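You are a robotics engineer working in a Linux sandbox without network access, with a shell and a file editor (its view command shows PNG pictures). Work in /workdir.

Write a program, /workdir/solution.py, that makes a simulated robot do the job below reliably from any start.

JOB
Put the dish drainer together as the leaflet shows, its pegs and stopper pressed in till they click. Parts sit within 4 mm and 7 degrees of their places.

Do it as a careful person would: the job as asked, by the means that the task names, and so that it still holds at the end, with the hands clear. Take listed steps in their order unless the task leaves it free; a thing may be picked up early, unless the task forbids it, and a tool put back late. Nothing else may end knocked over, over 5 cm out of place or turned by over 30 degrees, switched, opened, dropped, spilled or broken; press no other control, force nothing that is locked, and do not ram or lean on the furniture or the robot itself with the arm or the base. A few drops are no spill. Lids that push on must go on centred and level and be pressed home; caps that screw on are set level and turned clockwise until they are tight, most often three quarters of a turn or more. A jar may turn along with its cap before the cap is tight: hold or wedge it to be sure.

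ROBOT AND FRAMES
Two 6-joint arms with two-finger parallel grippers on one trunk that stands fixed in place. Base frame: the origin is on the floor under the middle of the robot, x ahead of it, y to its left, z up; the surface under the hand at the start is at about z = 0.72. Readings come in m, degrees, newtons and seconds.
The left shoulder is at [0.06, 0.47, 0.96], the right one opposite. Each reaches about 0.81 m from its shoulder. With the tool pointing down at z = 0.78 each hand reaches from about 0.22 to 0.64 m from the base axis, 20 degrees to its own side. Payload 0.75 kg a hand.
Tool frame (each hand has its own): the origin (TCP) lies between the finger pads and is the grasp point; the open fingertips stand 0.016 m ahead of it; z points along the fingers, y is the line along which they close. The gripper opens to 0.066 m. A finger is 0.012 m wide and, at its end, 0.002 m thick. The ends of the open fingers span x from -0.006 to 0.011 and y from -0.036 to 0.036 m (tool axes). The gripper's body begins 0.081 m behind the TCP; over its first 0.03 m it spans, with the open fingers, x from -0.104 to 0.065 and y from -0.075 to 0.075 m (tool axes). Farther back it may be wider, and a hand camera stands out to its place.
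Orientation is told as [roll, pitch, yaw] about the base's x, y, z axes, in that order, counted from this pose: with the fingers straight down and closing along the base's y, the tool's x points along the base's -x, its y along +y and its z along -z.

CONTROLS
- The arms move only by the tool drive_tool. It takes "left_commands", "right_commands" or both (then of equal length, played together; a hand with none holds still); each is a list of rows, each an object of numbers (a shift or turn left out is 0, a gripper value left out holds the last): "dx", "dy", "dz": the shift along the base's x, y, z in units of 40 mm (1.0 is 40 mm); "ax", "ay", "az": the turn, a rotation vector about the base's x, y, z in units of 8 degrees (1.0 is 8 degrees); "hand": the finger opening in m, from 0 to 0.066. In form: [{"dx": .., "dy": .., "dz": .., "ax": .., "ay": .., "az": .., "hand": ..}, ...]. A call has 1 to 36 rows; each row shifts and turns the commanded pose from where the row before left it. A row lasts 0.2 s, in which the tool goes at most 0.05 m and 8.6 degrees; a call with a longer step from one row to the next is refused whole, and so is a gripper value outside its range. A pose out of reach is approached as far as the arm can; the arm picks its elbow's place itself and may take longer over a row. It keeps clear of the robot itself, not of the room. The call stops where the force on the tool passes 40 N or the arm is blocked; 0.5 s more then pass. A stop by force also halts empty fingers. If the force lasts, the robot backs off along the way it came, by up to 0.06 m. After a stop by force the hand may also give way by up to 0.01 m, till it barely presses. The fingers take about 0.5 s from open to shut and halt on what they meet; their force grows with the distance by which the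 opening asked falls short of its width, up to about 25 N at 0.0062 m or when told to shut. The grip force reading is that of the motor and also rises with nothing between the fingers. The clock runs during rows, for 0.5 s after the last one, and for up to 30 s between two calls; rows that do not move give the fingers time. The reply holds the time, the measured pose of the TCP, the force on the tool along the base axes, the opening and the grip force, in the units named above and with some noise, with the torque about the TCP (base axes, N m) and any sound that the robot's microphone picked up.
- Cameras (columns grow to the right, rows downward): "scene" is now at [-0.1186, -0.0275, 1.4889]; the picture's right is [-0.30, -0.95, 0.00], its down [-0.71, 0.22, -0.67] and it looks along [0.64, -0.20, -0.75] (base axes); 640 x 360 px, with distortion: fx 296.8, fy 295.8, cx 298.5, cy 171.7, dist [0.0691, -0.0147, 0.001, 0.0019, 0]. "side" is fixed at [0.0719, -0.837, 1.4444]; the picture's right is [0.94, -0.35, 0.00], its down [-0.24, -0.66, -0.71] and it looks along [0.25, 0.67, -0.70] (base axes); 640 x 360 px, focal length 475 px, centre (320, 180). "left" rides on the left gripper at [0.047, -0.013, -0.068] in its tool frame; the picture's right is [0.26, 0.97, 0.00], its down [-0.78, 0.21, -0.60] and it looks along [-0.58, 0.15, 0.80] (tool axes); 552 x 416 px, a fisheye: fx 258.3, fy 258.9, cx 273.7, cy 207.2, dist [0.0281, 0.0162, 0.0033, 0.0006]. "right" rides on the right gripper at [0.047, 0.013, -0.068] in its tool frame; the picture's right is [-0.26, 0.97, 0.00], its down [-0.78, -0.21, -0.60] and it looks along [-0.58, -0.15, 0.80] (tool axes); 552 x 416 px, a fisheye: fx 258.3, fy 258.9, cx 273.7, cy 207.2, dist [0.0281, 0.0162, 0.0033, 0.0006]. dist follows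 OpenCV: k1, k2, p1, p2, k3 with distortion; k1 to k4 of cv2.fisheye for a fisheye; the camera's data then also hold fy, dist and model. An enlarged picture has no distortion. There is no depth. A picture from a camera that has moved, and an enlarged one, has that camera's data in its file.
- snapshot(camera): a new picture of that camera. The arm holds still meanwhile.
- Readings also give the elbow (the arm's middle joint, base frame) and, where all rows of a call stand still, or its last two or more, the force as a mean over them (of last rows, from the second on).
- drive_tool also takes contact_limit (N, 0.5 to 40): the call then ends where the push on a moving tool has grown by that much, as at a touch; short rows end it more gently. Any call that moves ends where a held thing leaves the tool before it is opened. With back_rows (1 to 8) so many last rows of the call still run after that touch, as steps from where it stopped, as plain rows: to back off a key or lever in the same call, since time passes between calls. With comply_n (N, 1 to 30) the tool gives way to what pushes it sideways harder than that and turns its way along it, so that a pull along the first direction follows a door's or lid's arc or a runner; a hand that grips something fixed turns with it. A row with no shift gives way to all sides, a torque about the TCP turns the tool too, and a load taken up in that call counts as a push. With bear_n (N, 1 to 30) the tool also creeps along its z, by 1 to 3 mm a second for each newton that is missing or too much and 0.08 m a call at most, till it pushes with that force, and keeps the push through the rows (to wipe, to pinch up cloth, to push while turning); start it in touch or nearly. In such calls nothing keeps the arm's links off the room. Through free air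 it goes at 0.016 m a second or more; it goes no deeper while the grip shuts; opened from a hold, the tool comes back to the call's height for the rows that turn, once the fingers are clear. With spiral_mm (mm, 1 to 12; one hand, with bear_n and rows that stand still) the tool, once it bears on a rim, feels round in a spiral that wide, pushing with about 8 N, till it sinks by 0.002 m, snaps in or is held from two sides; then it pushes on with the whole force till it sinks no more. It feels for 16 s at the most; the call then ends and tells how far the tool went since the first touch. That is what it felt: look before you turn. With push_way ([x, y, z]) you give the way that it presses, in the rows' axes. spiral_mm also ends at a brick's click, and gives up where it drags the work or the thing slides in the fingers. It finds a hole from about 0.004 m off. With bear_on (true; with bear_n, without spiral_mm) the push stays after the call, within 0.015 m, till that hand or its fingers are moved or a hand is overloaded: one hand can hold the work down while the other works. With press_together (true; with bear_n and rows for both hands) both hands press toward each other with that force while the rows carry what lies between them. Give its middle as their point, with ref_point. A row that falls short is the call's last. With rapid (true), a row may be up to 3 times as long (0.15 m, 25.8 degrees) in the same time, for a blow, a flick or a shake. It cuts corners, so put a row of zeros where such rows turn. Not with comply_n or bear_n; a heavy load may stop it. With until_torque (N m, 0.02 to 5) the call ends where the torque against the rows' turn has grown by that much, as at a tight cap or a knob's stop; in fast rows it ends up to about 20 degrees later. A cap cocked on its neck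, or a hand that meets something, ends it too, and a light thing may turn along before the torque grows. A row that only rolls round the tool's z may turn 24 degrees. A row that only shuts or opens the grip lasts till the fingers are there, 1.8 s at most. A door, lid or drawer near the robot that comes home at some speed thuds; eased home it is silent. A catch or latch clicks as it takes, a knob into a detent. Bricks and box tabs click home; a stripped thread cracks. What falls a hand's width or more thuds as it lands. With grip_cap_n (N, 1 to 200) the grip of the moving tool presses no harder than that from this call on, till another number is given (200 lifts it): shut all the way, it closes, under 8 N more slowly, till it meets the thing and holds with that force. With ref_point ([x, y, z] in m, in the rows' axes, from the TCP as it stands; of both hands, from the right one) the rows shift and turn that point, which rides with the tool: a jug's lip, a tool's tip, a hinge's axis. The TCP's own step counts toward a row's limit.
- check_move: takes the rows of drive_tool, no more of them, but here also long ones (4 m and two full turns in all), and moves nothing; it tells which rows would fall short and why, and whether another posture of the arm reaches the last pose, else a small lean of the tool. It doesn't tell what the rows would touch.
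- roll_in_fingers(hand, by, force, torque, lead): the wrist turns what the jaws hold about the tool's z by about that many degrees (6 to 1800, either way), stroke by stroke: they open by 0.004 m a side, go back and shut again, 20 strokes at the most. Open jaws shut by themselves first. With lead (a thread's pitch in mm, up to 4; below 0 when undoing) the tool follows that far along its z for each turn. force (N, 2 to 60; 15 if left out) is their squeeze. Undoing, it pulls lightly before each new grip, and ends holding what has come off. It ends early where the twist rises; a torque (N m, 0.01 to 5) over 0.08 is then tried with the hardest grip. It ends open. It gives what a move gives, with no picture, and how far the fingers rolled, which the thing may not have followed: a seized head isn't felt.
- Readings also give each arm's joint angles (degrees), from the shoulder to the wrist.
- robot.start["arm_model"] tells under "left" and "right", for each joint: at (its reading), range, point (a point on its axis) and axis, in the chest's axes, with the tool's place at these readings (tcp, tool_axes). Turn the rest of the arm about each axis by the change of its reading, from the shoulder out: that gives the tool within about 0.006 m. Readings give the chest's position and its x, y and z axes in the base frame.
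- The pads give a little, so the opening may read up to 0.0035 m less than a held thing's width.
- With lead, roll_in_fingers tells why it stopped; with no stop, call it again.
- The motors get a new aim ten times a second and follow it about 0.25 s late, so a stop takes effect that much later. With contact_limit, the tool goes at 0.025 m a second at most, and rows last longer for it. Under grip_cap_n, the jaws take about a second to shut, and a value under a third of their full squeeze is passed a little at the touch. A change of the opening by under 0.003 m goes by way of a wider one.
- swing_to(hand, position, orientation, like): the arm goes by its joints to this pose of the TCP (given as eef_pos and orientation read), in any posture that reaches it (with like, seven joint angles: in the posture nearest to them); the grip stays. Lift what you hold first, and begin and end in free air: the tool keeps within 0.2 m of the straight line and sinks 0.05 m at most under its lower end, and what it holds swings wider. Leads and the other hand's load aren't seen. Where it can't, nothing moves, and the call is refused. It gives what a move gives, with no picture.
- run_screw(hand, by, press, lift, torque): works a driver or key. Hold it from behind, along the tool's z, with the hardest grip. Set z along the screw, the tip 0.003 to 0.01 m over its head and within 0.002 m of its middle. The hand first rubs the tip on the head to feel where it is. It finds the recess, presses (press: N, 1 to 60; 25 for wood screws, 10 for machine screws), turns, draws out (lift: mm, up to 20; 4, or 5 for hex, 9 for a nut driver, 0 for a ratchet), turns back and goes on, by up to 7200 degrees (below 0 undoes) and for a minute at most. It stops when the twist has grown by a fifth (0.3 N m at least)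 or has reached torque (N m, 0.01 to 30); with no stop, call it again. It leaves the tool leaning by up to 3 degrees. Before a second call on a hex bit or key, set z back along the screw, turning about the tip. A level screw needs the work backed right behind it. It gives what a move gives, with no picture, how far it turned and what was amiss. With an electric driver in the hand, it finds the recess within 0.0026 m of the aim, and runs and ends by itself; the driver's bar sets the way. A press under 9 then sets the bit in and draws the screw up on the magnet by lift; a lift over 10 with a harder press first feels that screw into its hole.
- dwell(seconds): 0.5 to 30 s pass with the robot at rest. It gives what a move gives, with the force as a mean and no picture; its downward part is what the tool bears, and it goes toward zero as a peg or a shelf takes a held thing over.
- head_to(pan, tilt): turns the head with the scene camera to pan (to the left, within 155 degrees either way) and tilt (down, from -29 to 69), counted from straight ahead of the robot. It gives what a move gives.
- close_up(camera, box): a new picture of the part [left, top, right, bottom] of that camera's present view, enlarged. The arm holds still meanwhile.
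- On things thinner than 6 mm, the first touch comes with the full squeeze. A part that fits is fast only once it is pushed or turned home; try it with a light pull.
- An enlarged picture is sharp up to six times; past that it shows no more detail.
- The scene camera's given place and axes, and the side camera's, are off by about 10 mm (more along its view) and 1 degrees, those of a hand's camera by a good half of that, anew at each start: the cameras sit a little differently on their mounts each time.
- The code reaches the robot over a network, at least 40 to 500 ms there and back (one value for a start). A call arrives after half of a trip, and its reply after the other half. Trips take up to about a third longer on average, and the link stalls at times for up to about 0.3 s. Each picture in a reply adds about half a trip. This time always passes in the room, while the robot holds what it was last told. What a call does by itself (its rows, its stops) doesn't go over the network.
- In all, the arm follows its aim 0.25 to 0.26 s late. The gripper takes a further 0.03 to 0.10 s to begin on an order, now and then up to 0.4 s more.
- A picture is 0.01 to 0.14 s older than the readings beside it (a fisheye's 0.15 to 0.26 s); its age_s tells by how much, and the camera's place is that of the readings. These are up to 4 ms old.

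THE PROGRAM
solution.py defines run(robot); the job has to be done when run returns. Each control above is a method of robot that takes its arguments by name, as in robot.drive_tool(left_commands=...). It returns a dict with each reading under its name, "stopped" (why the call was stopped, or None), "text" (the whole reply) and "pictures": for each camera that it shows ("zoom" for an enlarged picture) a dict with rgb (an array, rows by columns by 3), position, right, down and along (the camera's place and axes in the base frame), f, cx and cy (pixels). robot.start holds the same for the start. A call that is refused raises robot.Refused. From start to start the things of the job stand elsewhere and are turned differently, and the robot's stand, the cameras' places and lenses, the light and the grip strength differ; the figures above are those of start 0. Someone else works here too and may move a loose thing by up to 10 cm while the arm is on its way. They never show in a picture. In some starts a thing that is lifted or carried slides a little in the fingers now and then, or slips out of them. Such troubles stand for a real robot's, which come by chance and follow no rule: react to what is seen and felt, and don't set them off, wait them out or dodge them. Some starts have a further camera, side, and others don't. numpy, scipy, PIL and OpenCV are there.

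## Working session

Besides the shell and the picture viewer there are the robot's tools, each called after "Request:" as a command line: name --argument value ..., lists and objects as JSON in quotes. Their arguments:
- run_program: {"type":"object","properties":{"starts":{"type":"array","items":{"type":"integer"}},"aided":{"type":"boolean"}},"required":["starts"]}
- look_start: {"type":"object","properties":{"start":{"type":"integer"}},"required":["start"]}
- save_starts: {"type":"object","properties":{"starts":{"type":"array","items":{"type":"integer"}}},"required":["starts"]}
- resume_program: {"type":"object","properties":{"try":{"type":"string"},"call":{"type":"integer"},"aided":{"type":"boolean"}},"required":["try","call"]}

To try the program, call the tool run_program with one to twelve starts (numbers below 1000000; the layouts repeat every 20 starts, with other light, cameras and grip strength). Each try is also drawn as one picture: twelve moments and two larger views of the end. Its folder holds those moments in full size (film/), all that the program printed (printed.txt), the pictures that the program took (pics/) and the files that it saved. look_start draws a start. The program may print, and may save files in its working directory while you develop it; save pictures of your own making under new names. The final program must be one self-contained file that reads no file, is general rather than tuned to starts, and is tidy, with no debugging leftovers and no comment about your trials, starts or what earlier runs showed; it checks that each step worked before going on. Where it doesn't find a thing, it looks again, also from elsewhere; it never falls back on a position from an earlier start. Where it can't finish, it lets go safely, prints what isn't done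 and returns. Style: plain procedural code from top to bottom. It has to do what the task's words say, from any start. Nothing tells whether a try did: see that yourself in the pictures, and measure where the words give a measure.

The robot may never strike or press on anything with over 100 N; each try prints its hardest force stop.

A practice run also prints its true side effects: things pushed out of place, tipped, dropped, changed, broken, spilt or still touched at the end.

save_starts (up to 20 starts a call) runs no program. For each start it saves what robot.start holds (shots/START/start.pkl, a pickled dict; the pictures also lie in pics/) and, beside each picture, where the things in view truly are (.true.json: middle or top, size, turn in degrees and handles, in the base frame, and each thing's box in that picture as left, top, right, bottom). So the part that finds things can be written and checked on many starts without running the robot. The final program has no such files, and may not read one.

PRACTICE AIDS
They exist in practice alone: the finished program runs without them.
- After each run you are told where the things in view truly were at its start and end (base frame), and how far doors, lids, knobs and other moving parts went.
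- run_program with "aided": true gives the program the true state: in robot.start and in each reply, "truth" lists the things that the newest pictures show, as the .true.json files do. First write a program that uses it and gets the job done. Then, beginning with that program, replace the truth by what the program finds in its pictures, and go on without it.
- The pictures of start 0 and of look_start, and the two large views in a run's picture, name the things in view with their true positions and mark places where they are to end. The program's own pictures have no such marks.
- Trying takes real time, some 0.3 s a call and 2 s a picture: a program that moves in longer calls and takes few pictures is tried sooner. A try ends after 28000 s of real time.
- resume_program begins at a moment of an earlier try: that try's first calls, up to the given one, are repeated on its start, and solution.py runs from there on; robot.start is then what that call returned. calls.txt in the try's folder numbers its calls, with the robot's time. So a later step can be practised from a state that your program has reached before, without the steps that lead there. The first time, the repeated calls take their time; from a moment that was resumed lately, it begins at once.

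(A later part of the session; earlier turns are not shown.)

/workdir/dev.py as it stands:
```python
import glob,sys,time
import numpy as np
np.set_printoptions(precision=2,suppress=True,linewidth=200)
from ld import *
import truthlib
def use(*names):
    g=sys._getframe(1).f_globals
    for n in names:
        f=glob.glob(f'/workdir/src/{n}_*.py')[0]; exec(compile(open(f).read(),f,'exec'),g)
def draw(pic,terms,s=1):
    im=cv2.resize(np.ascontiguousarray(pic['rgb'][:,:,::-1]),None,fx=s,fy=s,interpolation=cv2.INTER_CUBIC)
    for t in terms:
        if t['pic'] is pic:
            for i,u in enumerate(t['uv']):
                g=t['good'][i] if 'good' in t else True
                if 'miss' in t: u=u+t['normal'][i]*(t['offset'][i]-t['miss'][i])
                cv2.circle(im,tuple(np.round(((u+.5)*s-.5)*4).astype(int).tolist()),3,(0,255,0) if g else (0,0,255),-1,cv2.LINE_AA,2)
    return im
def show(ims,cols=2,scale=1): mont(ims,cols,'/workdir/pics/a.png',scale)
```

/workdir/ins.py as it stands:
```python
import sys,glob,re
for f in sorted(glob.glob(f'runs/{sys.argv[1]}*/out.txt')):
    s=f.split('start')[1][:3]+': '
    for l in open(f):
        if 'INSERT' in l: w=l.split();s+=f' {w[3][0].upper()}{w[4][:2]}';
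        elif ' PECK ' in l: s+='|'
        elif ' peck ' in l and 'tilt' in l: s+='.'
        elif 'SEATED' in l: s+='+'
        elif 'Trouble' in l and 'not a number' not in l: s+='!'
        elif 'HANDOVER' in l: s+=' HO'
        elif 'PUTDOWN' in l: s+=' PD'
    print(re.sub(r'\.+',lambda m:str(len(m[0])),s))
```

Request:
run_program --starts '[240,241,242,243,247,248,249,250,252,254,256,259]' --aided true

```text
start 240: the program ran to its end; ended at 1039 s after 551 calls; force stops 0; side effects: none; picture: runs/023_start240/film.png
truly, at the start (base frame, m): bamboo rail middle [0.255, 0.155, 0.742], turned -96.0 degrees; bamboo rail middle [0.522, -0.369, 0.742], turned 3.0 degrees; plate hoop middle [0.352, 0.2, 0.779], turned -90.0 degrees; plate hoop middle [0.39, 0.2, 0.779], turned -90.0 degrees; plate hoop middle [0.428, 0.2, 0.779], turned -90.0 degrees; plate hoop middle [0.466, 0.2, 0.779], turned -90.0 degrees; plate hoop middle [0.504, 0.2, 0.779], turned -90.0 degrees; plate hoop middle [0.542, 0.2, 0.779], turned -90.0 degrees; cutlery cup middle [0.431, -0.511, 0.773], turned 48.0 degrees; cup divider middle [0.385, -0.325, 0.786], turned -90.0 degrees; glass peg middle [0.52, -0.425, 0.792], turned -90.0 degrees; glass peg middle [0.46, -0.425, 0.792], turned -90.0 degrees; glass peg middle [0.4, -0.425, 0.792], turned -90.0 degrees; drain stopper middle [0.32, -0.511, 0.734], turned -139.0 degrees; drainer base middle [0.435, -0.08, 0.742], turned -90.0 degrees; oak work board middle [0.395, -0.08, 0.735], turned -90.0 degrees
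truly, at the end (base frame, m): bamboo rail middle [0.268, -0.108, 0.742], turned -90.0 degrees; bamboo rail middle [0.36, -0.039, 0.747], turned -90.0 degrees; plate hoop middle [0.354, 0.2, 0.779], turned -90.0 degrees; plate hoop middle [0.392, 0.2, 0.779], turned -90.0 degrees; plate hoop middle [0.43, 0.2, 0.779], turned -90.0 degrees; plate hoop middle [0.468, 0.2, 0.779], turned -90.0 degrees; plate hoop middle [0.506, 0.2, 0.779], turned -90.0 degrees; plate hoop middle [0.544, 0.2, 0.779], turned -90.0 degrees; cutlery cup middle [0.475, -0.194, 0.782], turned 90.0 degrees; cup divider middle [0.475, -0.194, 0.795], turned -90.0 degrees; glass peg middle [0.516, -0.039, 0.797], turned -45.0 degrees; glass peg middle [0.516, 0.041, 0.797], turned -12.0 degrees; glass peg middle [0.516, -0.119, 0.798], turned -32.0 degrees; drain stopper middle [0.368, -0.195, 0.751], turned -94.0 degrees
[106 216s] Trouble: there is no room to take the rail 1 this way
[160 323s] Trouble: the left arm cannot reach there
[278 532s] Trouble: the rail 1 does not find its way in
[362 692s] Trouble: the rail 1 does not find its way in
[364 705s] GAVE UP ('rail', 1)
[551 1039s] Not done: rail 2, hoop 1, hoop 2, hoop 3, hoop 4, hoop 5, hoop 6
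[551 1039s] cpu 159

start 241: the program ran to its end; ended at 943 s after 540 calls; force stops 4, the hardest at 48 N; side effects: none; picture: runs/023_start241/film.png
truly, at the start (base frame, m): bamboo rail middle [0.32, 0.155, 0.742], turned -87.0 degrees; bamboo rail middle [0.32, -0.115, 0.742], turned -92.0 degrees; plate hoop middle [0.402, 0.3, 0.779], turned -90.0 degrees; plate hoop middle [0.44, 0.3, 0.779], turned -90.0 degrees; plate hoop middle [0.478, 0.3, 0.779], turned -90.0 degrees; plate hoop middle [0.516, 0.3, 0.779], turned -90.0 degrees; plate hoop middle [0.554, 0.3, 0.779], turned -90.0 degrees; plate hoop middle [0.592, 0.3, 0.779], turned -90.0 degrees; cutlery cup middle [0.518, -0.239, 0.777], turned -61.0 degrees; cup divider middle [0.435, -0.225, 0.786], turned -90.0 degrees; glass peg middle [0.57, -0.325, 0.792], turned -90.0 degrees; glass peg middle [0.51, -0.325, 0.792], turned -90.0 degrees; glass peg middle [0.45, -0.325, 0.792], turned -90.0 degrees; drain stopper middle [0.285, -0.345, 0.744], turned 24.0 degrees; oak work board middle [0.445, 0.02, 0.735], turned -90.0 degrees; drainer base middle [0.485, 0.02, 0.742], turned -90.0 degrees
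truly, at the end (base frame, m): bamboo rail middle [0.407, 0.06, 0.747], turned -90.0 degrees; bamboo rail middle [0.507, 0.059, 0.747], turned 90.0 degrees; plate hoop middle [0.456, 0.006, 0.784], turned 0.0 degrees; plate hoop middle [0.457, 0.043, 0.784], turned 0.0 degrees; plate hoop middle [0.458, -0.028, 0.784], turned 0.0 degrees; plate hoop middle [0.457, 0.075, 0.784], turned 0.0 degrees; plate hoop middle [0.458, 0.109, 0.784], turned 0.0 degrees; plate hoop middle [0.457, 0.143, 0.784], turned 0.0 degrees; cutlery cup middle [0.518, -0.239, 0.777], turned -61.0 degrees; cup divider middle [0.435, -0.225, 0.786], turned -90.0 degrees; glass peg middle [0.57, -0.325, 0.792], turned -90.0 degrees; glass peg middle [0.51, -0.325, 0.792], turned -90.0 degrees; glass peg middle [0.45, -0.325, 0.792], turned -90.0 degrees; drain stopper middle [0.321, -0.575, 0.734], turned -52.0 degrees
[41 97s] Trouble: the right arm was stopped: stopped in row 13 (right hand): the force on the tool passed its limit at 48 N (the readings are from after the stop); the commanded pose is now the measured one
[70 143s] Trouble: the right arm was stopped: stopped in row 12 (right hand): the force on the tool passed its limit at 40 N (the readings are from after the stop); the commanded pose is now the measured one
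[84 164s] Trouble: the right arm was stopped: stopped in row 10 (right hand): the force on the tool passed its limit at 42 N (the readings are from after the stop); the commanded pose is now the measured one
[98 185s] Trouble: the right arm was stopped: stopped in row 11 (right hand): the force on the tool passed its limit at 40 N (the readings are from after the stop); the commanded pose is now the measured one
[102 194s] GAVE UP ('stopper', 0)
[215 383s] Trouble: the left arm cannot reach there
[497 854s] Trouble: the right hand has missed the peg 1
[511 885s] Trouble: the right hand has missed the peg 1
[524 909s] Trouble: the right hand has missed the peg 1
[537 933s] Trouble: the right hand has missed the peg 1
[540 943s] GAVE UP ('peg', 1)
[540 943s] Not done: stopper 1, peg 2, peg 3, peg 1, cup 1, divider 1
[540 943s] cpu 182

start 242: the program ran to its end; ended at 1104 s after 572 calls; force stops 0; side effects: none; picture: runs/023_start242/film.png
truly, at the start (base frame, m): bamboo rail middle [0.37, 0.105, 0.742], turned -87.0 degrees; bamboo rail middle [0.37, -0.165, 0.742], turned -92.0 degrees; plate hoop middle [0.452, 0.25, 0.779], turned -90.0 degrees; plate hoop middle [0.49, 0.25, 0.779], turned -90.0 degrees; plate hoop middle [0.528, 0.25, 0.779], turned -90.0 degrees; plate hoop middle [0.566, 0.25, 0.779], turned -90.0 degrees; plate hoop middle [0.604, 0.25, 0.779], turned -90.0 degrees; plate hoop middle [0.642, 0.25, 0.779], turned -90.0 degrees; cutlery cup middle [0.418, -0.363, 0.777], turned -149.0 degrees; cup divider middle [0.485, -0.275, 0.786], turned -90.0 degrees; glass peg middle [0.62, -0.375, 0.792], turned -90.0 degrees; glass peg middle [0.56, -0.375, 0.792], turned -90.0 degrees; glass peg middle [0.5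, -0.375, 0.792], turned -90.0 degrees; drain stopper middle [0.675, -0.336, 0.736], turned -41.0 degrees; oak work board middle [0.495, -0.03, 0.735], turned -90.0 degrees; drainer base middle [0.535, -0.03, 0.742], turned -90.0 degrees
truly, at the end (base frame, m): bamboo rail middle [0.457, 0.009, 0.747], turned -90.0 degrees; bamboo rail middle [0.557, 0.01, 0.747], turned -90.0 degrees; plate hoop middle [0.508, -0.078, 0.784], turned -180.0 degrees; plate hoop middle [0.507, -0.044, 0.784], turned -180.0 degrees; plate hoop middle [0.508, -0.007, 0.784], turned 0.0 degrees; plate hoop middle [0.508, 0.028, 0.784], turned 0.0 degrees; plate hoop middle [0.508, 0.059, 0.784], turned -180.0 degrees; plate hoop middle [0.508, 0.096, 0.784], turned -180.0 degrees; cutlery cup middle [0.572, -0.146, 0.782], turned -90.0 degrees; cup divider middle [0.572, -0.146, 0.795], turned 90.0 degrees; glass peg middle [0.613, -0.071, 0.798], turned -25.0 degrees; glass peg middle [0.613, 0.09, 0.797], turned 15.0 degrees; glass peg middle [0.614, 0.01, 0.797], turned -105.0 degrees; drain stopper middle [0.675, -0.336, 0.736], turned -41.0 degrees
[33 84s] Trouble: no hand can take a stopper
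[49 84s] Trouble: no hand can take a stopper
[65 84s] Trouble: no hand can take a stopper
[81 84s] Trouble: no hand can take a stopper
[81 84s] GAVE UP ('stopper', 0)
[572 1099s] Not done: stopper 1
[572 1099s] cpu 239

start 243: the program ran to its end; ended at 1600 s after 673 calls; force stops 0; side effects: none; picture: runs/023_start243/film.png
truly, at the start (base frame, m): bamboo rail middle [0.301, 0.187, 0.732], turned 90.0 degrees; bamboo rail middle [0.397, -0.328, 0.741], turned 118.0 degrees; plate hoop middle [0.452, 0.35, 0.779], turned -90.0 degrees; plate hoop middle [0.49, 0.35, 0.779], turned -90.0 degrees; plate hoop middle [0.528, 0.35, 0.779], turned -90.0 degrees; plate hoop middle [0.566, 0.35, 0.779], turned -90.0 degrees; plate hoop middle [0.604, 0.35, 0.779], turned -90.0 degrees; plate hoop middle [0.642, 0.35, 0.779], turned -90.0 degrees; cutlery cup middle [0.632, -0.371, 0.773], turned 48.0 degrees; cup divider middle [0.485, -0.175, 0.786], turned -90.0 degrees; glass peg middle [0.62, -0.275, 0.792], turned -90.0 degrees; glass peg middle [0.56, -0.275, 0.792], turned -90.0 degrees; glass peg middle [0.5, -0.275, 0.792], turned -90.0 degrees; drain stopper middle [0.524, -0.229, 0.744], turned -12.0 degrees; oak work board middle [0.495, 0.07, 0.735], turned -90.0 degrees; drainer base middle [0.535, 0.07, 0.742], turned -90.0 degrees
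truly, at the end (base frame, m): bamboo rail middle [0.457, 0.11, 0.747], turned 90.0 degrees; bamboo rail middle [0.557, 0.11, 0.747], turned -90.0 degrees; plate hoop middle [0.508, 0.093, 0.784], turned 0.0 degrees; plate hoop middle [0.508, 0.125, 0.784], turned 0.0 degrees; plate hoop middle [0.508, 0.027, 0.784], turned 0.0 degrees; plate hoop middle [0.507, 0.058, 0.784], turned 0.0 degrees; plate hoop middle [0.507, 0.159, 0.784], turned 0.0 degrees; plate hoop middle [0.508, 0.197, 0.784], turned -180.0 degrees; cutlery cup middle [0.572, -0.046, 0.782], turned 90.0 degrees; cup divider middle [0.572, -0.046, 0.795], turned -90.0 degrees; glass peg middle [0.613, 0.03, 0.797], turned -16.0 degrees; glass peg middle [0.613, 0.19, 0.797], turned 17.0 degrees; glass peg middle [0.613, 0.11, 0.798], turned -61.0 degrees; drain stopper middle [0.465, -0.046, 0.751], turned 153.0 degrees
truly, parts that move: brown mailer right inner wall turns from 90 (shut) to 0 (open) degrees: 0 at the start, 0 to 0 on the way, 0 at the end
[565 1312s] Trouble: the divider 1 does not find its way in
[602 1421s] Trouble: the divider 1 does not find its way in
[673 1593s] The dish drainer is put together.
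[673 1593s] cpu 242

start 247: the program ran to its end; ended at 1158 s after 596 calls; force stops 0; side effects: none; picture: runs/023_start247/film.png
truly, at the start (base frame, m): bamboo rail middle [0.32, 0.055, 0.742], turned -87.0 degrees; bamboo rail middle [0.266, -0.241, 0.739], turned -101.0 degrees; plate hoop middle [0.402, 0.2, 0.779], turned -90.0 degrees; plate hoop middle [0.44, 0.2, 0.779], turned -90.0 degrees; plate hoop middle [0.478, 0.2, 0.779], turned -90.0 degrees; plate hoop middle [0.516, 0.2, 0.779], turned -90.0 degrees; plate hoop middle [0.554, 0.2, 0.779], turned -90.0 degrees; plate hoop middle [0.592, 0.2, 0.779], turned -90.0 degrees; cutlery cup middle [0.379, -0.453, 0.777], turned -155.0 degrees; cup divider middle [0.435, -0.325, 0.786], turned -90.0 degrees; glass peg middle [0.57, -0.425, 0.792], turned -90.0 degrees; glass peg middle [0.51, -0.425, 0.792], turned -90.0 degrees; glass peg middle [0.45, -0.425, 0.792], turned -90.0 degrees; drain stopper middle [0.245, -0.438, 0.732], turned -59.0 degrees; oak work board middle [0.445, -0.08, 0.735], turned -90.0 degrees; drainer base middle [0.485, -0.08, 0.742], turned -90.0 degrees
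truly, at the end (base frame, m): bamboo rail middle [0.407, -0.041, 0.747], turned -90.0 degrees; bamboo rail middle [0.507, -0.04, 0.747], turned 90.0 degrees; plate hoop middle [0.458, -0.126, 0.784], turned -180.0 degrees; plate hoop middle [0.457, -0.057, 0.784], turned 0.0 degrees; plate hoop middle [0.457, -0.09, 0.784], turned 0.0 degrees; plate hoop middle [0.458, -0.024, 0.784], turned 0.0 degrees; plate hoop middle [0.456, 0.011, 0.784], turned -180.0 degrees; plate hoop middle [0.457, 0.046, 0.784], turned -180.0 degrees; cutlery cup middle [0.522, -0.196, 0.782], turned -90.0 degrees; cup divider middle [0.522, -0.197, 0.795], turned -90.0 degrees; glass peg middle [0.563, -0.04, 0.797], turned -76.0 degrees; glass peg middle [0.563, 0.04, 0.797], turned -19.0 degrees; glass peg middle [0.563, -0.121, 0.797], turned -73.0 degrees; drain stopper middle [0.416, -0.196, 0.751], turned -98.0 degrees
[596 1155s] The dish drainer is put together.
[596 1155s] cpu 252

start 248: the program ran to its end; ended at 1026 s after 518 calls; force stops 0; side effects: none; picture: runs/023_start248/film.png
truly, at the start (base frame, m): bamboo rail middle [0.318, -0.06, 0.742], turned 81.0 degrees; bamboo rail middle [0.392, -0.421, 0.732], turned -9.0 degrees; plate hoop middle [0.402, 0.3, 0.779], turned -90.0 degrees; plate hoop middle [0.44, 0.3, 0.779], turned -90.0 degrees; plate hoop middle [0.478, 0.3, 0.779], turned -90.0 degrees; plate hoop middle [0.516, 0.3, 0.779], turned -90.0 degrees; plate hoop middle [0.554, 0.3, 0.779], turned -90.0 degrees; plate hoop middle [0.592, 0.3, 0.779], turned -90.0 degrees; cutlery cup middle [0.339, -0.319, 0.777], turned 92.0 degrees; cup divider middle [0.435, -0.225, 0.786], turned -90.0 degrees; glass peg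 middle [0.57, -0.325, 0.792], turned -90.0 degrees; glass peg middle [0.51, -0.325, 0.792], turned -90.0 degrees; glass peg middle [0.45, -0.325, 0.792], turned -90.0 degrees; drain stopper middle [0.556, -0.383, 0.737], turned -5.0 degrees; oak work board middle [0.445, 0.02, 0.735], turned -90.0 degrees; drainer base middle [0.485, 0.02, 0.742], turned -90.0 degrees
truly, at the end (base frame, m): bamboo rail middle [0.407, 0.06, 0.747], turned 90.0 degrees; bamboo rail middle [0.507, 0.059, 0.747], turned -90.0 degrees; plate hoop middle [0.457, 0.011, 0.784], turned 0.0 degrees; plate hoop middle [0.457, 0.042, 0.784], turned 0.0 degrees; plate hoop middle [0.457, 0.079, 0.784], turned 0.0 degrees; plate hoop middle [0.457, -0.026, 0.784], turned 0.0 degrees; plate hoop middle [0.457, 0.111, 0.784], turned 0.0 degrees; plate hoop middle [0.457, 0.143, 0.784], turned 0.0 degrees; cutlery cup middle [0.521, -0.096, 0.782], turned 90.0 degrees; cup divider middle [0.522, -0.096, 0.795], turned -90.0 degrees; glass peg middle [0.563, 0.059, 0.798], turned 3.0 degrees; glass peg middle [0.563, 0.14, 0.797], turned -13.0 degrees; glass peg middle [0.563, -0.02, 0.798], turned -33.0 degrees; drain stopper middle [0.415, -0.096, 0.751], turned 91.0 degrees
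[518 1021s] The dish drainer is put together.
[518 1021s] cpu 168

start 249: the program ran to its end; ended at 978 s after 552 calls; force stops 0; side effects: none; picture: runs/023_start249/film.png
truly, at the start (base frame, m): bamboo rail middle [0.306, 0.162, 0.742], turned -114.0 degrees; bamboo rail middle [0.269, -0.087, 0.74], turned -102.0 degrees; plate hoop middle [0.402, 0.3, 0.779], turned -90.0 degrees; plate hoop middle [0.44, 0.3, 0.779], turned -90.0 degrees; plate hoop middle [0.478, 0.3, 0.779], turned -90.0 degrees; plate hoop middle [0.516, 0.3, 0.779], turned -90.0 degrees; plate hoop middle [0.554, 0.3, 0.779], turned -90.0 degrees; plate hoop middle [0.592, 0.3, 0.779], turned -90.0 degrees; cutlery cup middle [0.545, -0.215, 0.777], turned -90.0 degrees; cup divider middle [0.435, -0.225, 0.786], turned -90.0 degrees; glass peg middle [0.57, -0.325, 0.792], turned -90.0 degrees; glass peg middle [0.51, -0.325, 0.792], turned -90.0 degrees; glass peg middle [0.45, -0.325, 0.792], turned -90.0 degrees; drain stopper middle [0.355, -0.353, 0.744], turned -158.0 degrees; oak work board middle [0.445, 0.02, 0.735], turned -90.0 degrees; drainer base middle [0.485, 0.02, 0.742], turned -90.0 degrees
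truly, at the end (base frame, m): bamboo rail middle [0.408, 0.06, 0.747], turned -90.0 degrees; bamboo rail middle [0.508, 0.06, 0.747], turned -90.0 degrees; plate hoop middle [0.459, 0.009, 0.784], turned 0.0 degrees; plate hoop middle [0.458, 0.041, 0.784], turned 0.0 degrees; plate hoop middle [0.458, 0.075, 0.784], turned 0.0 degrees; plate hoop middle [0.459, -0.027, 0.784], turned 0.0 degrees; plate hoop middle [0.457, 0.11, 0.784], turned 0.0 degrees; plate hoop middle [0.458, 0.147, 0.784], turned 0.0 degrees; cutlery cup middle [0.523, -0.095, 0.782], turned -90.0 degrees; cup divider middle [0.523, -0.094, 0.795], turned -90.0 degrees; glass peg middle [0.564, 0.06, 0.797], turned -86.0 degrees; glass peg middle [0.564, 0.141, 0.797], turned 1.0 degrees; glass peg middle [0.564, -0.02, 0.797], turned -12.0 degrees; drain stopper middle [0.416, -0.096, 0.751], turned -128.0 degrees
[453 801s] Trouble: the cup 1 is not where it was
[552 975s] The dish drainer is put together.
[552 975s] cpu 179

start 250: the program ran to its end; ended at 1158 s after 559 calls; force stops 0; side effects: none; picture: runs/023_start250/film.png
truly, at the start (base frame, m): bamboo rail middle [0.344, 0.1, 0.742], turned 65.0 degrees; bamboo rail middle [0.342, -0.195, 0.742], turned 91.0 degrees; plate hoop middle [0.452, 0.3, 0.779], turned -90.0 degrees; plate hoop middle [0.49, 0.3, 0.779], turned -90.0 degrees; plate hoop middle [0.528, 0.3, 0.779], turned -90.0 degrees; plate hoop middle [0.566, 0.3, 0.779], turned -90.0 degrees; plate hoop middle [0.604, 0.3, 0.779], turned -90.0 degrees; plate hoop middle [0.642, 0.3, 0.779], turned -90.0 degrees; cutlery cup middle [0.523, -0.404, 0.773], turned 72.0 degrees; cup divider middle [0.485, -0.225, 0.786], turned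 -90.0 degrees; glass peg middle [0.62, -0.325, 0.792], turned -90.0 degrees; glass peg middle [0.56, -0.325, 0.792], turned -90.0 degrees; glass peg middle [0.5, -0.325, 0.792], turned -90.0 degrees; drain stopper middle [0.296, -0.337, 0.732], turned -108.0 degrees; oak work board middle [0.495, 0.02, 0.735], turned -90.0 degrees; drainer base middle [0.535, 0.02, 0.742], turned -90.0 degrees
truly, at the end (base frame, m): bamboo rail middle [0.458, 0.059, 0.747], turned 90.0 degrees; bamboo rail middle [0.558, 0.059, 0.747], turned 90.0 degrees; plate hoop middle [0.509, 0.042, 0.784], turned 0.0 degrees; plate hoop middle [0.509, 0.008, 0.784], turned 0.0 degrees; plate hoop middle [0.508, -0.025, 0.784], turned 0.0 degrees; plate hoop middle [0.508, 0.076, 0.784], turned 0.0 degrees; plate hoop middle [0.508, 0.112, 0.784], turned -180.0 degrees; plate hoop middle [0.508, 0.143, 0.784], turned -180.0 degrees; cutlery cup middle [0.573, -0.096, 0.782], turned -90.0 degrees; cup divider middle [0.574, -0.095, 0.795], turned -90.0 degrees; glass peg middle [0.614, -0.021, 0.798], turned -32.0 degrees; glass peg middle [0.614, 0.139, 0.797], turned 14.0 degrees; glass peg middle [0.614, 0.06, 0.797], turned 105.0 degrees; drain stopper middle [0.466, -0.097, 0.751], turned -61.0 degrees
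[559 1153s] The dish drainer is put together.
[559 1153s] cpu 222

start 252: the program ran to its end; ended at 1170 s after 632 calls; force stops 0; side effects: none; picture: runs/023_start252/film.png
truly, at the start (base frame, m): bamboo rail middle [0.383, 0.138, 0.742], turned -99.0 degrees; bamboo rail middle [0.396, -0.268, 0.742], turned 78.0 degrees; plate hoop middle [0.502, 0.3, 0.779], turned -90.0 degrees; plate hoop middle [0.54, 0.3, 0.779], turned -90.0 degrees; plate hoop middle [0.578, 0.3, 0.779], turned -90.0 degrees; plate hoop middle [0.616, 0.3, 0.779], turned -90.0 degrees; plate hoop middle [0.654, 0.3, 0.779], turned -90.0 degrees; plate hoop middle [0.692, 0.3, 0.779], turned -90.0 degrees; cutlery cup middle [0.768, -0.284, 0.767], turned 43.0 degrees; cup divider middle [0.535, -0.225, 0.786], turned -90.0 degrees; glass peg middle [0.67, -0.325, 0.792], turned -90.0 degrees; glass peg middle [0.61, -0.325, 0.792], turned -90.0 degrees; glass peg middle [0.55, -0.325, 0.792], turned -90.0 degrees; drain stopper middle [0.695, -0.391, 0.736], turned 105.0 degrees
truly, at the end (base frame, m): bamboo rail middle [0.476, 0.062, 0.747], turned 92.0 degrees; bamboo rail middle [0.575, 0.065, 0.747], turned -88.0 degrees; plate hoop middle [0.527, 0.012, 0.784], turned 2.0 degrees; plate hoop middle [0.528, -0.022, 0.784], turned 2.0 degrees; plate hoop middle [0.526, 0.049, 0.784], turned -178.0 degrees; plate hoop middle [0.525, 0.079, 0.784], turned -178.0 degrees; plate hoop middle [0.524, 0.113, 0.784], turned -178.0 degrees; plate hoop middle [0.522, 0.148, 0.784], turned -178.0 degrees; cutlery cup middle [0.788, -0.266, 0.767], turned 46.0 degrees; cup divider middle [0.535, -0.225, 0.786], turned -90.0 degrees; glass peg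 middle [0.634, -0.014, 0.797], turned -106.0 degrees; glass peg middle [0.63, 0.146, 0.797], turned 29.0 degrees; glass peg middle [0.632, 0.067, 0.797], turned 50.0 degrees; drain stopper middle [0.488, -0.094, 0.751], turned 156.0 degrees
[337 587s] Trouble: the hoop 1 does not sit well
[580 1086s] Trouble: the right arm cannot reach there
[586 1105s] Trouble: no hand can take a cup
[603 1113s] Trouble: no hand can take a cup
[622 1144s] Trouble: no hand can take a cup
[626 1169s] GAVE UP ('cup', 0)
[632 1169s] Not done: cup 1, divider 1
[632 1169s] cpu 256

start 254: the program ran to its end; ended at 1286 s after 658 calls; force stops 0; side effects: none; picture: runs/023_start254/film.png
truly, at the start (base frame, m): bamboo rail middle [0.42, 0.105, 0.742], turned -87.0 degrees; bamboo rail middle [0.361, -0.274, 0.732], turned -93.0 degrees; plate hoop middle [0.502, 0.25, 0.779], turned -90.0 degrees; plate hoop middle [0.54, 0.25, 0.779], turned -90.0 degrees; plate hoop middle [0.578, 0.25, 0.779], turned -90.0 degrees; plate hoop middle [0.616, 0.25, 0.779], turned -90.0 degrees; plate hoop middle [0.654, 0.25, 0.779], turned -90.0 degrees; plate hoop middle [0.692, 0.25, 0.779], turned -90.0 degrees; cutlery cup middle [0.574, -0.473, 0.767], turned -125.0 degrees; cup divider middle [0.535, -0.275, 0.786], turned -90.0 degrees; glass peg middle [0.67, -0.375, 0.792], turned -90.0 degrees; glass peg middle [0.61, -0.375, 0.792], turned -90.0 degrees; glass peg middle [0.55, -0.375, 0.792], turned -90.0 degrees; drain stopper middle [0.495, -0.369, 0.744], turned -105.0 degrees; oak work board middle [0.545, -0.03, 0.735], turned -90.0 degrees; drainer base middle [0.585, -0.03, 0.742], turned -90.0 degrees
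truly, at the end (base frame, m): bamboo rail middle [0.475, 0.013, 0.747], turned -88.0 degrees; bamboo rail middle [0.626, 0.456, 0.732], turned 25.0 degrees; plate hoop middle [0.503, 0.25, 0.779], turned -90.0 degrees; plate hoop middle [0.541, 0.25, 0.779], turned -90.0 degrees; plate hoop middle [0.579, 0.25, 0.779], turned -90.0 degrees; plate hoop middle [0.617, 0.25, 0.779], turned -90.0 degrees; plate hoop middle [0.655, 0.25, 0.779], turned -90.0 degrees; plate hoop middle [0.693, 0.25, 0.779], turned -90.0 degrees; cutlery cup middle [0.596, -0.138, 0.782], turned -88.0 degrees; cup divider middle [0.596, -0.138, 0.795], turned -88.0 degrees; glass peg middle [0.635, -0.062, 0.797], turned -102.0 degrees; glass peg middle [0.628, 0.099, 0.797], turned 62.0 degrees; glass peg middle [0.631, 0.019, 0.797], turned -2.0 degrees; drain stopper middle [0.489, -0.143, 0.751], turned -103.0 degrees
[199 410s] Trouble: no rail gets to its seat
[285 553s] Trouble: no rail gets to its seat
[370 707s] Trouble: no rail gets to its seat
[454 867s] Trouble: no rail gets to its seat
[455 872s] GAVE UP ('rail', 1)
[658 1286s] Not done: rail 2, hoop 1, hoop 2, hoop 3, hoop 4, hoop 5, hoop 6
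[658 1286s] cpu 212

start 256: the program ran to its end; ended at 1081 s after 573 calls; force stops 3, the hardest at 41 N; side effects: none; picture: runs/023_start256/film.png
truly, at the start (base frame, m): bamboo rail middle [0.244, 0.279, 0.742], turned 91.0 degrees; bamboo rail middle [0.27, -0.065, 0.742], turned -92.0 degrees; plate hoop middle [0.352, 0.35, 0.779], turned -90.0 degrees; plate hoop middle [0.39, 0.35, 0.779], turned -90.0 degrees; plate hoop middle [0.428, 0.35, 0.779], turned -90.0 degrees; plate hoop middle [0.466, 0.35, 0.779], turned -90.0 degrees; plate hoop middle [0.504, 0.35, 0.779], turned -90.0 degrees; plate hoop middle [0.542, 0.35, 0.779], turned -90.0 degrees; cutlery cup middle [0.421, -0.369, 0.772], turned -65.0 degrees; cup divider middle [0.385, -0.175, 0.786], turned -90.0 degrees; glass peg middle [0.52, -0.275, 0.792], turned -90.0 degrees; glass peg middle [0.46, -0.275, 0.792], turned -90.0 degrees; glass peg middle [0.4, -0.275, 0.792], turned -90.0 degrees; drain stopper middle [0.29, -0.333, 0.737], turned 95.0 degrees; oak work board middle [0.395, 0.07, 0.735], turned -90.0 degrees; drainer base middle [0.435, 0.07, 0.742], turned -90.0 degrees
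truly, at the end (base frame, m): bamboo rail middle [0.457, 0.11, 0.747], turned -90.0 degrees; bamboo rail middle [0.357, 0.111, 0.747], turned -90.0 degrees; plate hoop middle [0.407, 0.028, 0.784], turned 0.0 degrees; plate hoop middle [0.406, 0.057, 0.784], turned 0.0 degrees; plate hoop middle [0.407, 0.096, 0.784], turned 0.0 degrees; plate hoop middle [0.407, 0.125, 0.784], turned 0.0 degrees; plate hoop middle [0.407, 0.161, 0.784], turned 0.0 degrees; plate hoop middle [0.406, 0.196, 0.784], turned 0.0 degrees; cutlery cup middle [0.472, -0.046, 0.782], turned -90.0 degrees; cup divider middle [0.472, -0.046, 0.795], turned 90.0 degrees; glass peg middle [0.513, 0.11, 0.797], turned -104.0 degrees; glass peg middle [0.513, 0.03, 0.797], turned -30.0 degrees; glass peg middle [0.513, 0.19, 0.797], turned 111.0 degrees; drain stopper middle [0.292, -0.333, 0.736], turned 107.0 degrees
[46 109s] Trouble: the right hand does not get to the stopper 1
[63 140s] Trouble: the right arm was stopped: stopped in row 12 (right hand): the force on the tool passed its limit at 41 N (the readings are from after the stop); the commanded pose is now the measured one
[81 171s] Trouble: the right arm was stopped: stopped in row 13 (right hand): the force on the tool passed its limit at 41 N (the readings are from after the stop); the commanded pose is now the measured one
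[101 206s] Trouble: the right arm was stopped: stopped in row 12 (right hand): the force on the tool passed its limit at 40 N (the readings are from after the stop); the commanded pose is now the measured one
[105 216s] GAVE UP ('stopper', 0)
[573 1076s] Not done: stopper 1
[573 1076s] cpu 161

start 259: the program ran to its end; ended at 1139 s after 472 calls; force stops 0; side effects: none; picture: runs/023_start259/film.png
truly, at the start (base frame, m): bamboo rail middle [0.241, 0.33, 0.742], turned -91.0 degrees; bamboo rail middle [0.258, -0.126, 0.742], turned 108.0 degrees; plate hoop middle [0.352, 0.35, 0.779], turned -90.0 degrees; plate hoop middle [0.39, 0.35, 0.779], turned -90.0 degrees; plate hoop middle [0.428, 0.35, 0.779], turned -90.0 degrees; plate hoop middle [0.466, 0.35, 0.779], turned -90.0 degrees; plate hoop middle [0.504, 0.35, 0.779], turned -90.0 degrees; plate hoop middle [0.542, 0.35, 0.779], turned -90.0 degrees; cutlery cup middle [0.597, -0.302, 0.767], turned 161.0 degrees; cup divider middle [0.385, -0.175, 0.786], turned -90.0 degrees; glass peg middle [0.52, -0.275, 0.792], turned -90.0 degrees; glass peg middle [0.46, -0.275, 0.792], turned -90.0 degrees; glass peg middle [0.4, -0.275, 0.792], turned -90.0 degrees; drain stopper middle [0.445, -0.156, 0.744], turned 128.0 degrees; oak work board middle [0.395, 0.07, 0.735], turned -90.0 degrees; drainer base middle [0.435, 0.07, 0.742], turned -90.0 degrees
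truly, at the end (base frame, m): bamboo rail middle [0.209, 0.335, 0.732], turned -94.0 degrees; bamboo rail middle [0.355, 0.11, 0.747], turned -90.0 degrees; plate hoop middle [0.353, 0.35, 0.779], turned -90.0 degrees; plate hoop middle [0.391, 0.35, 0.779], turned -90.0 degrees; plate hoop middle [0.429, 0.35, 0.779], turned -90.0 degrees; plate hoop middle [0.467, 0.35, 0.779], turned -90.0 degrees; plate hoop middle [0.505, 0.35, 0.779], turned -90.0 degrees; plate hoop middle [0.543, 0.35, 0.779], turned -90.0 degrees; cutlery cup middle [0.469, -0.046, 0.782], turned 90.0 degrees; cup divider middle [0.469, -0.047, 0.795], turned -90.0 degrees; glass peg middle [0.511, 0.11, 0.797], turned -16.0 degrees; glass peg middle [0.511, 0.03, 0.797], turned -34.0 degrees; glass peg middle [0.511, 0.19, 0.797], turned -27.0 degrees; drain stopper middle [0.363, -0.046, 0.751], turned 8.0 degrees
[78 192s] Trouble: the left hand does not get to the rail 2
[161 372s] Trouble: the rail 1 does not find its way in
[201 457s] Trouble: the left hand does not get to the rail 2
[221 502s] Trouble: the left hand does not get to the rail 2
[242 551s] Trouble: no hand can take a rail
[263 616s] Trouble: no hand can take a rail
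[269 641s] GAVE UP ('rail', 1)
[472 1138s] Not done: rail 2, hoop 1, hoop 2, hoop 3, hoop 4, hoop 5, hoop 6
[472 1138s] cpu 240
```

```bash
cd /workdir && python ins.py 023 && grep -c SWING runs/023*/out.txt | tr '\n' ' ' && grep -h SWING runs/023*/out.txt | grep -v ' \[[1-2] ' | awk 'NR%6==0' | cut -c1-110 | head -30
```

```text
240:  Rst1|+ Rra1||1||+! Lra1||1|! PD Rra1||1||1||1||1||! Rra1||1||1||1||1||! PD Rpe1|+ Rpe1|+ Rpe1|+ Rcu1|+ Rdi1|+
241: !!!! Lra1|+ Lra1||1||1||1||1|! PD Lra1|+ Lho1|+ Lho1|+ Lho1|+ Lho1|+ Lho1|+ Lho1|+!!!!
242: !!!! Lra1|+ Lra1|+ Lho1|+ Lho1|1|1|+ Lho1|+ Lho1|+ Lho1|+ Lho1|+ Rpe1|+ HO Lpe1|+ Rpe1|+ Rcu1|+ Rdi1|+
243:  Rst1|+ Lra1|+ PD Lra1|+ Lho1|+ Lho1|+ Lho1|+ Lho1|+ Lho1|+ Lho1|+ HO Lpe1|+ HO Lpe1|+ Rpe1|+ Rcu1|+ Rdi1||1||1||1||1||! Rdi1||1||1||1||1||! Rdi1||1||1||1||1|+
247:  PD PD Rst1|+ Rra1|+ Rra1|+ Lho1|1|1|1|1|+ Lho1|+ Lho1|+ Lho1|+ Lho1|+ Lho1|+ Rpe1|+ HO Lpe1|+ Rpe1|+ Rcu1||1|+ Rdi1|+
248:  Rst1|+ Lra1|+ Rra1|+ Lho1|+ Lho1|+ Lho1|+ Lho1|+ Lho1|+ Lho1|+ Rpe1|+ HO Lpe1|+ Rpe1||+ Rcu1|+ Rdi1|+
249:  Rst1|+ Lra1|+ Lra1||1||1||1|+ Lho1|+ Lho1|+ Lho1|+ Lho1|+ Lho1|+ Lho1|+ Rpe1||1|+ HO Lpe1|+ Rpe1|+! Rcu1|+ Rdi1|+
250:  HO Lst1|+ Lra1|+ Lra1|+ Lho1|+ Lho1|+ Lho1|+ Lho1|+ Lho1|+ Lho1|+ HO Lpe1|+ HO Lpe1|+ Rpe1|+ Rcu1||1|+ Rdi1|+
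252:  Rst1|+ Lra1|+ PD Lra1|+ Lho1|+ Lho1|+ Lho1|+ Lho1|+ Lho1|! Lho1|1|1|+ Lho1|+ HO Lpe1||1||1|+ HO Lpe1|+ Rpe1|+!!!!
254:  Rst1|+ Lra1|+ PD PD PD PD! PD PD PD PD! PD PD PD PD! PD PD PD PD! HO Lpe1|+ HO Lpe1|+ Rpe1|+ Rcu1|+ Rdi1||+
256: !!!! Lra1|+ Lra1|+ Lho1|+ Lho1|+ Lho1|+ Lho1|+ Lho1|+ Lho1|+ Rpe1|+ HO Lpe1|+ Rpe1|+ Rcu1|+ Rdi1|+
259:  Rst1|+! Lra1||1||1||1||1||! Lra1|+!!!! Rpe1|+ HO Lpe1|+ Rpe1|+ Rcu1|+ Rdi1|+
runs/023_start240/out.txt:3 runs/023_start241/out.txt:7 runs/023_start242/out.txt:2 runs/023_start243/out.txt:2 runs/023_start247/out.txt:2 runs/023_start248/out.txt:2 runs/023_start249/out.txt:3 runs/023_start250/out.txt:2 runs/023_start252/out.txt:3 runs/023_start254/out.txt:2 runs/023_start256/out.txt:5 runs/023_start259/out.txt:7 [44 105s] SWING right [ 0.66 -1.35 -3.12  0.07  0.42 -0.02] False
[1 2s] SWING right [ 38.19 403.06 -42.7   -0.27   0.62   0.11] False
[1 2s] SWING right [ 51.6  430.97 -79.11  -0.44   0.75   0.06] False
[0 0s] SWING left [-19.51 133.52   0.11  -1.52   1.4    0.08] False
[1 2s] SWING right [-49.39 530.3  -13.8   -0.68   0.5    0.08] False
[81 203s] SWING left [-12.27  14.4    4.61  -2.81   2.9    0.52] True
```

```bash
cd /workdir && sed -n '/PICK right stopper/,$p' runs/023_start241/out.txt | head -24 | cut -c1-190; echo ...; grep -n 'peg' runs/023_start241/out.txt | head -3| cut -c1-190; sed -n "/('peg', 1)/,\$p" runs/023_start241/out.txt | head -32 | cut -c1-170
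```

```text
[33 78s] PICK right stopper 1 cost 0.7 [ 0.  0. 19.] z [-0.12 -0.01 -0.99] at [-195.51 -368.3    -7.45] axis [ 0.01 -0.02  1.  ]
[36 86s] L18 r:stopper1=96/100 s:stopper1=89/104 odd 2.5 r8.1mm/1.36  0.3s
[38 89s] L19 r:stopper1=81/92 odd 1.3 r1.1mm/0.17  0.1s
[39 93s] peck [-0.93 -0.05 -7.64]
[40 93s] L20 r:stopper1=33/83 odd 1.0 r0.5mm/0.11 stopper 1:AMISS 0.2s
[40 93s] L21 r:stopper1=73/94 odd 4.0 r0.2mm/0.04  0.1s
[41 97s] drive_tool HEARD None STOPPED stopped in row 13 (right hand): the force on the tool passed its limit at 48 N (the readings are from after the stop); the commanded pose is now the me
[41 97s] PRINT Trouble: the right arm was stopped: stopped in row 13 (right hand): the force on the tool passed its limit at 48 N (the readings are from after the stop); the commanded pose i
[41 97s] RECOVER
[42 98s] fingers right 29 -> 28.0
[44 105s] drive_tool HEARD thud, thud STOPPED None
[44 105s] SWING right [ 0.66 -1.35 -3.12  0.07  0.42 -0.02] False
[45 106s] ===== ('stopper', 0)
[46 106s] L22 s:cup1=267/350 odd 0.3   0.2s
[47 106s] L23 s:rail1=342/350 odd 0.1   0.1s
[48 106s] L24 s:rail2=349/350 odd 0.1   0.1s
[49 106s] L25 s:stopper1=5/139 odd 1.3  stopper 1:AMISS 0.1s
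[49 106s] L26 s:stopper1=17/138 odd 1.1  stopper 1:AMISS 0.1s
[49 106s] L27 s:stopper1=24/139 odd 0.6  stopper 1:AMISS 0.1s
[49 106s] L28 s:stopper1=25/138 odd 0.4  stopper 1:AMISS 0.1s
[50 106s] L29 s:stopper1=0/103 odd 0.1  stopper 1:AMISS 0.1s
[62 106s] survey 2
[62 106s] surveyed; missing []
[62 106s] PICK right stopper 1 cost 0.1 [ 0.  0. 19.] z [-0.04  0.06 -1.  ] at [-156.26 -592.17  -10.32] axis [ 0.04 -0.06  1.  ]
...
411:[487 839s] ===== ('peg', 1)
414:[489 839s] PICK right peg 1 cost 3.4 [  0.   0. 112.] z [-0.38  0.66 -0.64] at [ -35.78 -344.21   -0.02] axis [-0. -0.  1.]
415:[492 846s] L167 r:cup1=89/134 r:peg1=111/121 s:peg2=121/126 s:cup1=262/350 s:peg1=121/128 odd 2.0 r1.6mm/0.78  0.4s
[487 839s] ===== ('peg', 1)
[488 839s] L165 s:cup1=284/350 odd 0.5   0.1s
[489 839s] L166 s:stopper1=79/117 odd 0.5   0.2s
[489 839s] PICK right peg 1 cost 3.4 [  0.   0. 112.] z [-0.38  0.66 -0.64] at [ -35.78 -344.21   -0.02] axis [-0. -0.  1.]
[492 846s] L167 r:cup1=89/134 r:peg1=111/121 s:peg2=121/126 s:cup1=262/350 s:peg1=121/128 odd 2.0 r1.6mm/0.78  0.4s
[494 849s] L168 r:peg1=105/118 odd 0.7 r0.7mm/0.05  0.1s
[495 853s] peck [ 0.84  0.73 -0.43]
[496 853s] L169 r:peg1=105/117 odd 0.8 r0.6mm/0.16  0.1s
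[497 854s] fingers right 0 -> 8.1
[497 854s] PRINT Trouble: the right hand has missed the peg 1
[497 854s] RECOVER
[498 856s] fingers right 28 -> 28.4
[501 869s] ===== ('peg', 1)
[502 869s] L170 s:cup1=266/350 odd 0.3   0.2s
[503 869s] L171 s:stopper1=69/117 odd 0.4   0.1s
[503 869s] PICK right peg 1 cost 3.4 [  0.   0. 112.] z [ 0.01 -0.77 -0.64] at [ -35.27 -344.79    1.76] axis [-0.01  0.    1.  ]
[506 876s] L172 r:peg2=84/84 r:cup1=26/30 r:peg1=112/123 s:peg2=11/33 s:cup1=53/73 s:peg1=124/128 odd 3.3 r7.2mm/0.57  0.8s
[508 879s] L173 r:peg1=114/121 odd 0.9 r0.7mm/0.17  0.2s
[509 883s] peck [-0.   -1.45 -1.17]
[510 883s] L174 r:peg1=107/118 odd 1.3 r0.7mm/0.16  0.1s
[511 885s] fingers right 0 -> 8.5
[511 885s] PRINT Trouble: the right hand has missed the peg 1
[511 885s] RECOVER
[512 886s] fingers right 28 -> 27.6
[514 895s] ===== ('peg', 1)
[515 895s] L175 s:cup1=263/350 odd 0.2   0.2s
[516 895s] L176 s:stopper1=69/117 odd 0.4   0.2s
[516 895s] PICK right peg 1 cost 3.6 [  0.   0. 112.] z [-0.19  0.74 -0.65] at [ -36.55 -344.08    2.67] axis [-0.01  0.    1.  ]
[519 901s] L177 r:cup1=117/154 r:peg1=114/120 s:peg2=123/128 s:cup1=261/350 s:peg1=121/128 odd 1.7 r1.7mm/0.58  0.3s
[521 904s] L178 r:peg1=106/120 odd 1.0 r1.0mm/0.01  0.1s
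[522 908s] peck [ 0.07  0.95 -0.99]
[523 908s] L179 r:peg1=108/118 odd 0.8 r0.7mm/0.17  0.1s
```

```bash
cd /workdir && head -24 runs/023_start241/out.txt | cut -c1-170; echo; head -44 runs/023_start256/out.txt | cut -c1-170 | tail -36; cat lk.py
```

```text
[0 0s] SWING left [ -12.85 -441.76   -5.      0.49    0.39   -0.09] False
[1 2s] SWING right [-48.4  532.7    2.98  -0.53   0.28   0.07] False
[15 6s] survey 1
[15 6s] L1 s:tray=349/350 odd 0.3   0.1s
[15 6s] surveyed; missing []
[17 43s] L2 l:leftfinger1=122/122 l:leftfinger-1=122/123 odd 1.9 l0.0mm/0.00  0.2s
[17 43s] L3 l:tray=323/350 odd 2.5 l23.1mm/4.54  0.2s
[19 47s] L4 l:leftfinger1=121/122 l:leftfinger-1=110/123 odd 0.5 l0.4mm/0.11  0.1s
[19 47s] L5 l:tray=341/350 odd 1.0 l1.4mm/0.62  0.1s
[21 52s] L6 l:leftfinger1=118/123 l:leftfinger-1=101/123 odd 0.5 l0.7mm/0.08  0.1s
[21 52s] L7 l:tray=308/350 odd 0.6 l1.4mm/0.37  0.1s
[24 63s] L8 r:rightfinger1=101/121 r:rightfinger-1=98/123 odd 2.4 r0.0mm/0.00  0.1s
[24 63s] L9 r:tray=324/350 odd 1.6 r17.6mm/4.14  0.2s
[26 67s] L10 r:rightfinger1=51/123 r:rightfinger-1=55/123 odd 3.4 r0.2mm/0.06 right finger 1:AMISS right finger -1:HIDDEN 0.3s
[26 67s] L11 r:tray=342/350 odd 2.1 r8.2mm/0.47  0.2s
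[28 72s] L12 r:rightfinger1=41/123 r:rightfinger-1=18/123 odd 2.9 r1.4mm/0.24 right finger 1:HIDDEN right finger -1:AMISS 0.4s
[28 72s] L13 r:tray=299/350 odd 2.2 r8.9mm/0.49  0.2s
[29 78s] ===== ('stopper', 0)
[30 78s] L14 s:cup1=265/350 odd 0.1   0.2s
[31 78s] L15 s:rail1=341/350 odd 0.2   0.1s
[32 78s] L16 s:rail2=348/350 odd 0.1   0.1s
[33 78s] L17 s:stopper1=87/102 odd 1.1   0.1s
[33 78s] PICK right stopper 1 cost 0.7 [ 0.  0. 19.] z [-0.12 -0.01 -0.99] at [-195.51 -368.3    -7.45] axis [ 0.01 -0.02  1.  ]
[36 86s] L18 r:stopper1=96/100 s:stopper1=89/104 odd 2.5 r8.1mm/1.36  0.3s

[19 47s] L5 l:tray=346/350 odd 1.9 l4.3mm/0.60  0.1s
[21 52s] L6 l:leftfinger1=121/123 l:leftfinger-1=118/123 odd 1.1 l1.6mm/0.29  0.1s
[21 52s] L7 l:tray=315/350 odd 1.3 l2.2mm/0.89  0.1s
[24 64s] L8 r:rightfinger1=107/123 r:rightfinger-1=110/123 odd 3.6 r0.0mm/0.00  0.1s
[24 64s] L9 r:tray=299/350 odd 2.4 r14.5mm/7.59  0.2s
[26 68s] L10 r:rightfinger1=53/123 r:rightfinger-1=23/123 odd 5.3 r0.3mm/0.14 right finger 1:HIDDEN right finger -1:AMISS 0.3s
[26 68s] L11 r:tray=346/350 odd 1.0 r3.2mm/0.31  0.1s
[28 73s] L12 r:rightfinger1=35/123 r:rightfinger-1=2/123 odd 2.9 r1.0mm/0.14 right finger 1:HIDDEN right finger -1:AMISS 0.4s
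[28 73s] L13 r:tray=309/350 odd 0.8 r3.2mm/0.55  0.1s
[29 80s] ===== ('stopper', 0)
[30 80s] L14 s:cup1=278/350 odd 0.9   0.2s
[31 80s] L15 s:rail1=236/240 odd 0.4   0.1s
[32 80s] L16 s:rail2=341/350 odd 0.3   0.1s
[33 80s] L17 s:stopper1=133/155 odd 0.3   0.1s
[33 80s] PICK right stopper 1 cost 0.6 [ 0.  0. 19.] z [ 0.05  0.71 -0.7 ] at [-143.26 -392.28   -4.75] axis [-0.02 -0.78  0.63]
[36 89s] L18 r:cup1=15/15 r:stopper1=92/97 s:cup1=66/80 s:stopper1=132/158 odd 3.7 r17.1mm/1.43  0.5s
[38 92s] L19 r:stopper1=91/98 odd 0.8 r0.6mm/0.09  0.1s
[39 96s] peck [-1.03  1.81 -2.11]
[40 96s] L20 r:stopper1=29/77 odd 1.8 r0.7mm/0.15 stopper 1:AMISS 0.2s
[40 96s] L21 r:stopper1=83/98 odd 4.2 r1.2mm/0.06  0.1s
[41 100s] peck [-0.21  0.19 -0.58]
[42 100s] L22 r:stopper1=28/77 odd 0.5 r1.7mm/0.26 stopper 1:AMISS 0.2s
[42 100s] L23 r:stopper1=69/82 odd 4.0 r0.6mm/0.24  0.1s
[43 105s] peck [-0.95  0.24 -1.65]
[44 105s] L24 r:stopper1=42/93 odd 2.1 r0.5mm/0.14 stopper 1:AMISS 0.1s
[44 105s] L25 r:stopper1=40/84 odd 1.7 r0.0mm/0.00 stopper 1:AMISS 0.1s
[44 105s] L26 r:stopper1=42/80 odd 1.8 r0.7mm/0.13  0.1s
[45 109s] peck [-1.53 -1.21 -6.16]
[46 109s] L27 r:stopper1=27/81 odd 1.4 r0.2mm/0.05 stopper 1:AMISS 0.2s
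[46 109s] L28 r:stopper1=37/69 odd 2.8 r1.4mm/0.31  0.1s
[46 109s] PRINT Trouble: the right hand does not get to the stopper 1
[46 109s] RECOVER
[47 111s] fingers right 29 -> 27.6
[49 119s] ===== ('stopper', 0)
[50 119s] L29 s:cup1=13/350 odd 0.2  cup 1:AMISS 0.2s
[50 119s] L30 s:cup1=28/350 odd 3.6  cup 1:AMISS 0.1s
# python lk.py RUN n1 n2 ... : redo logged looks and draw them
from dev import *
import zlib
def run(r): pass
use(*[f[4] for f in sorted(glob.glob('src/[a-y]_*.py'))],'z')
DEV['save']=False
def load(runname,n):
    d=pickle.loads(zlib.decompress(open(glob.glob(f'/workdir/runs/{runname}*')[0]+f'/looks/{n}.pkl','rb').read()));devload(d)
    return [dict(p,rgb=cv2.imdecode(j,1)[:,:,::-1].copy()) for p,j in zip(d['pics'],d['jp'])],d['names']
def redo(runname,n,W=640):
    pics,names=load(runname,n);DEV['n']=n-1;keep=[]
    global _match
    m0=_match
    def m(p,nm): r=m0(p,nm);keep.append(r);return r
    _match=m;absorb(pics,names);_match=m0
    ims=[]
    for p in pics:
        s=min(W/p['rgb'].shape[1],W*.75/p['rgb'].shape[0]) if p['rgb'].shape[1]<900 else 1
        im=draw(p,keep[0]['terms'],s);cv2.putText(im,f"{n} {p['camera']}",(3,14),0,.5,(0,255,255),1);ims.append(im)
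    return ims
if __name__=='__main__':
    ims=[i for n in sys.argv[2:] for i in redo(sys.argv[1],int(n))]
    show(ims,min(3,len(ims)))
```

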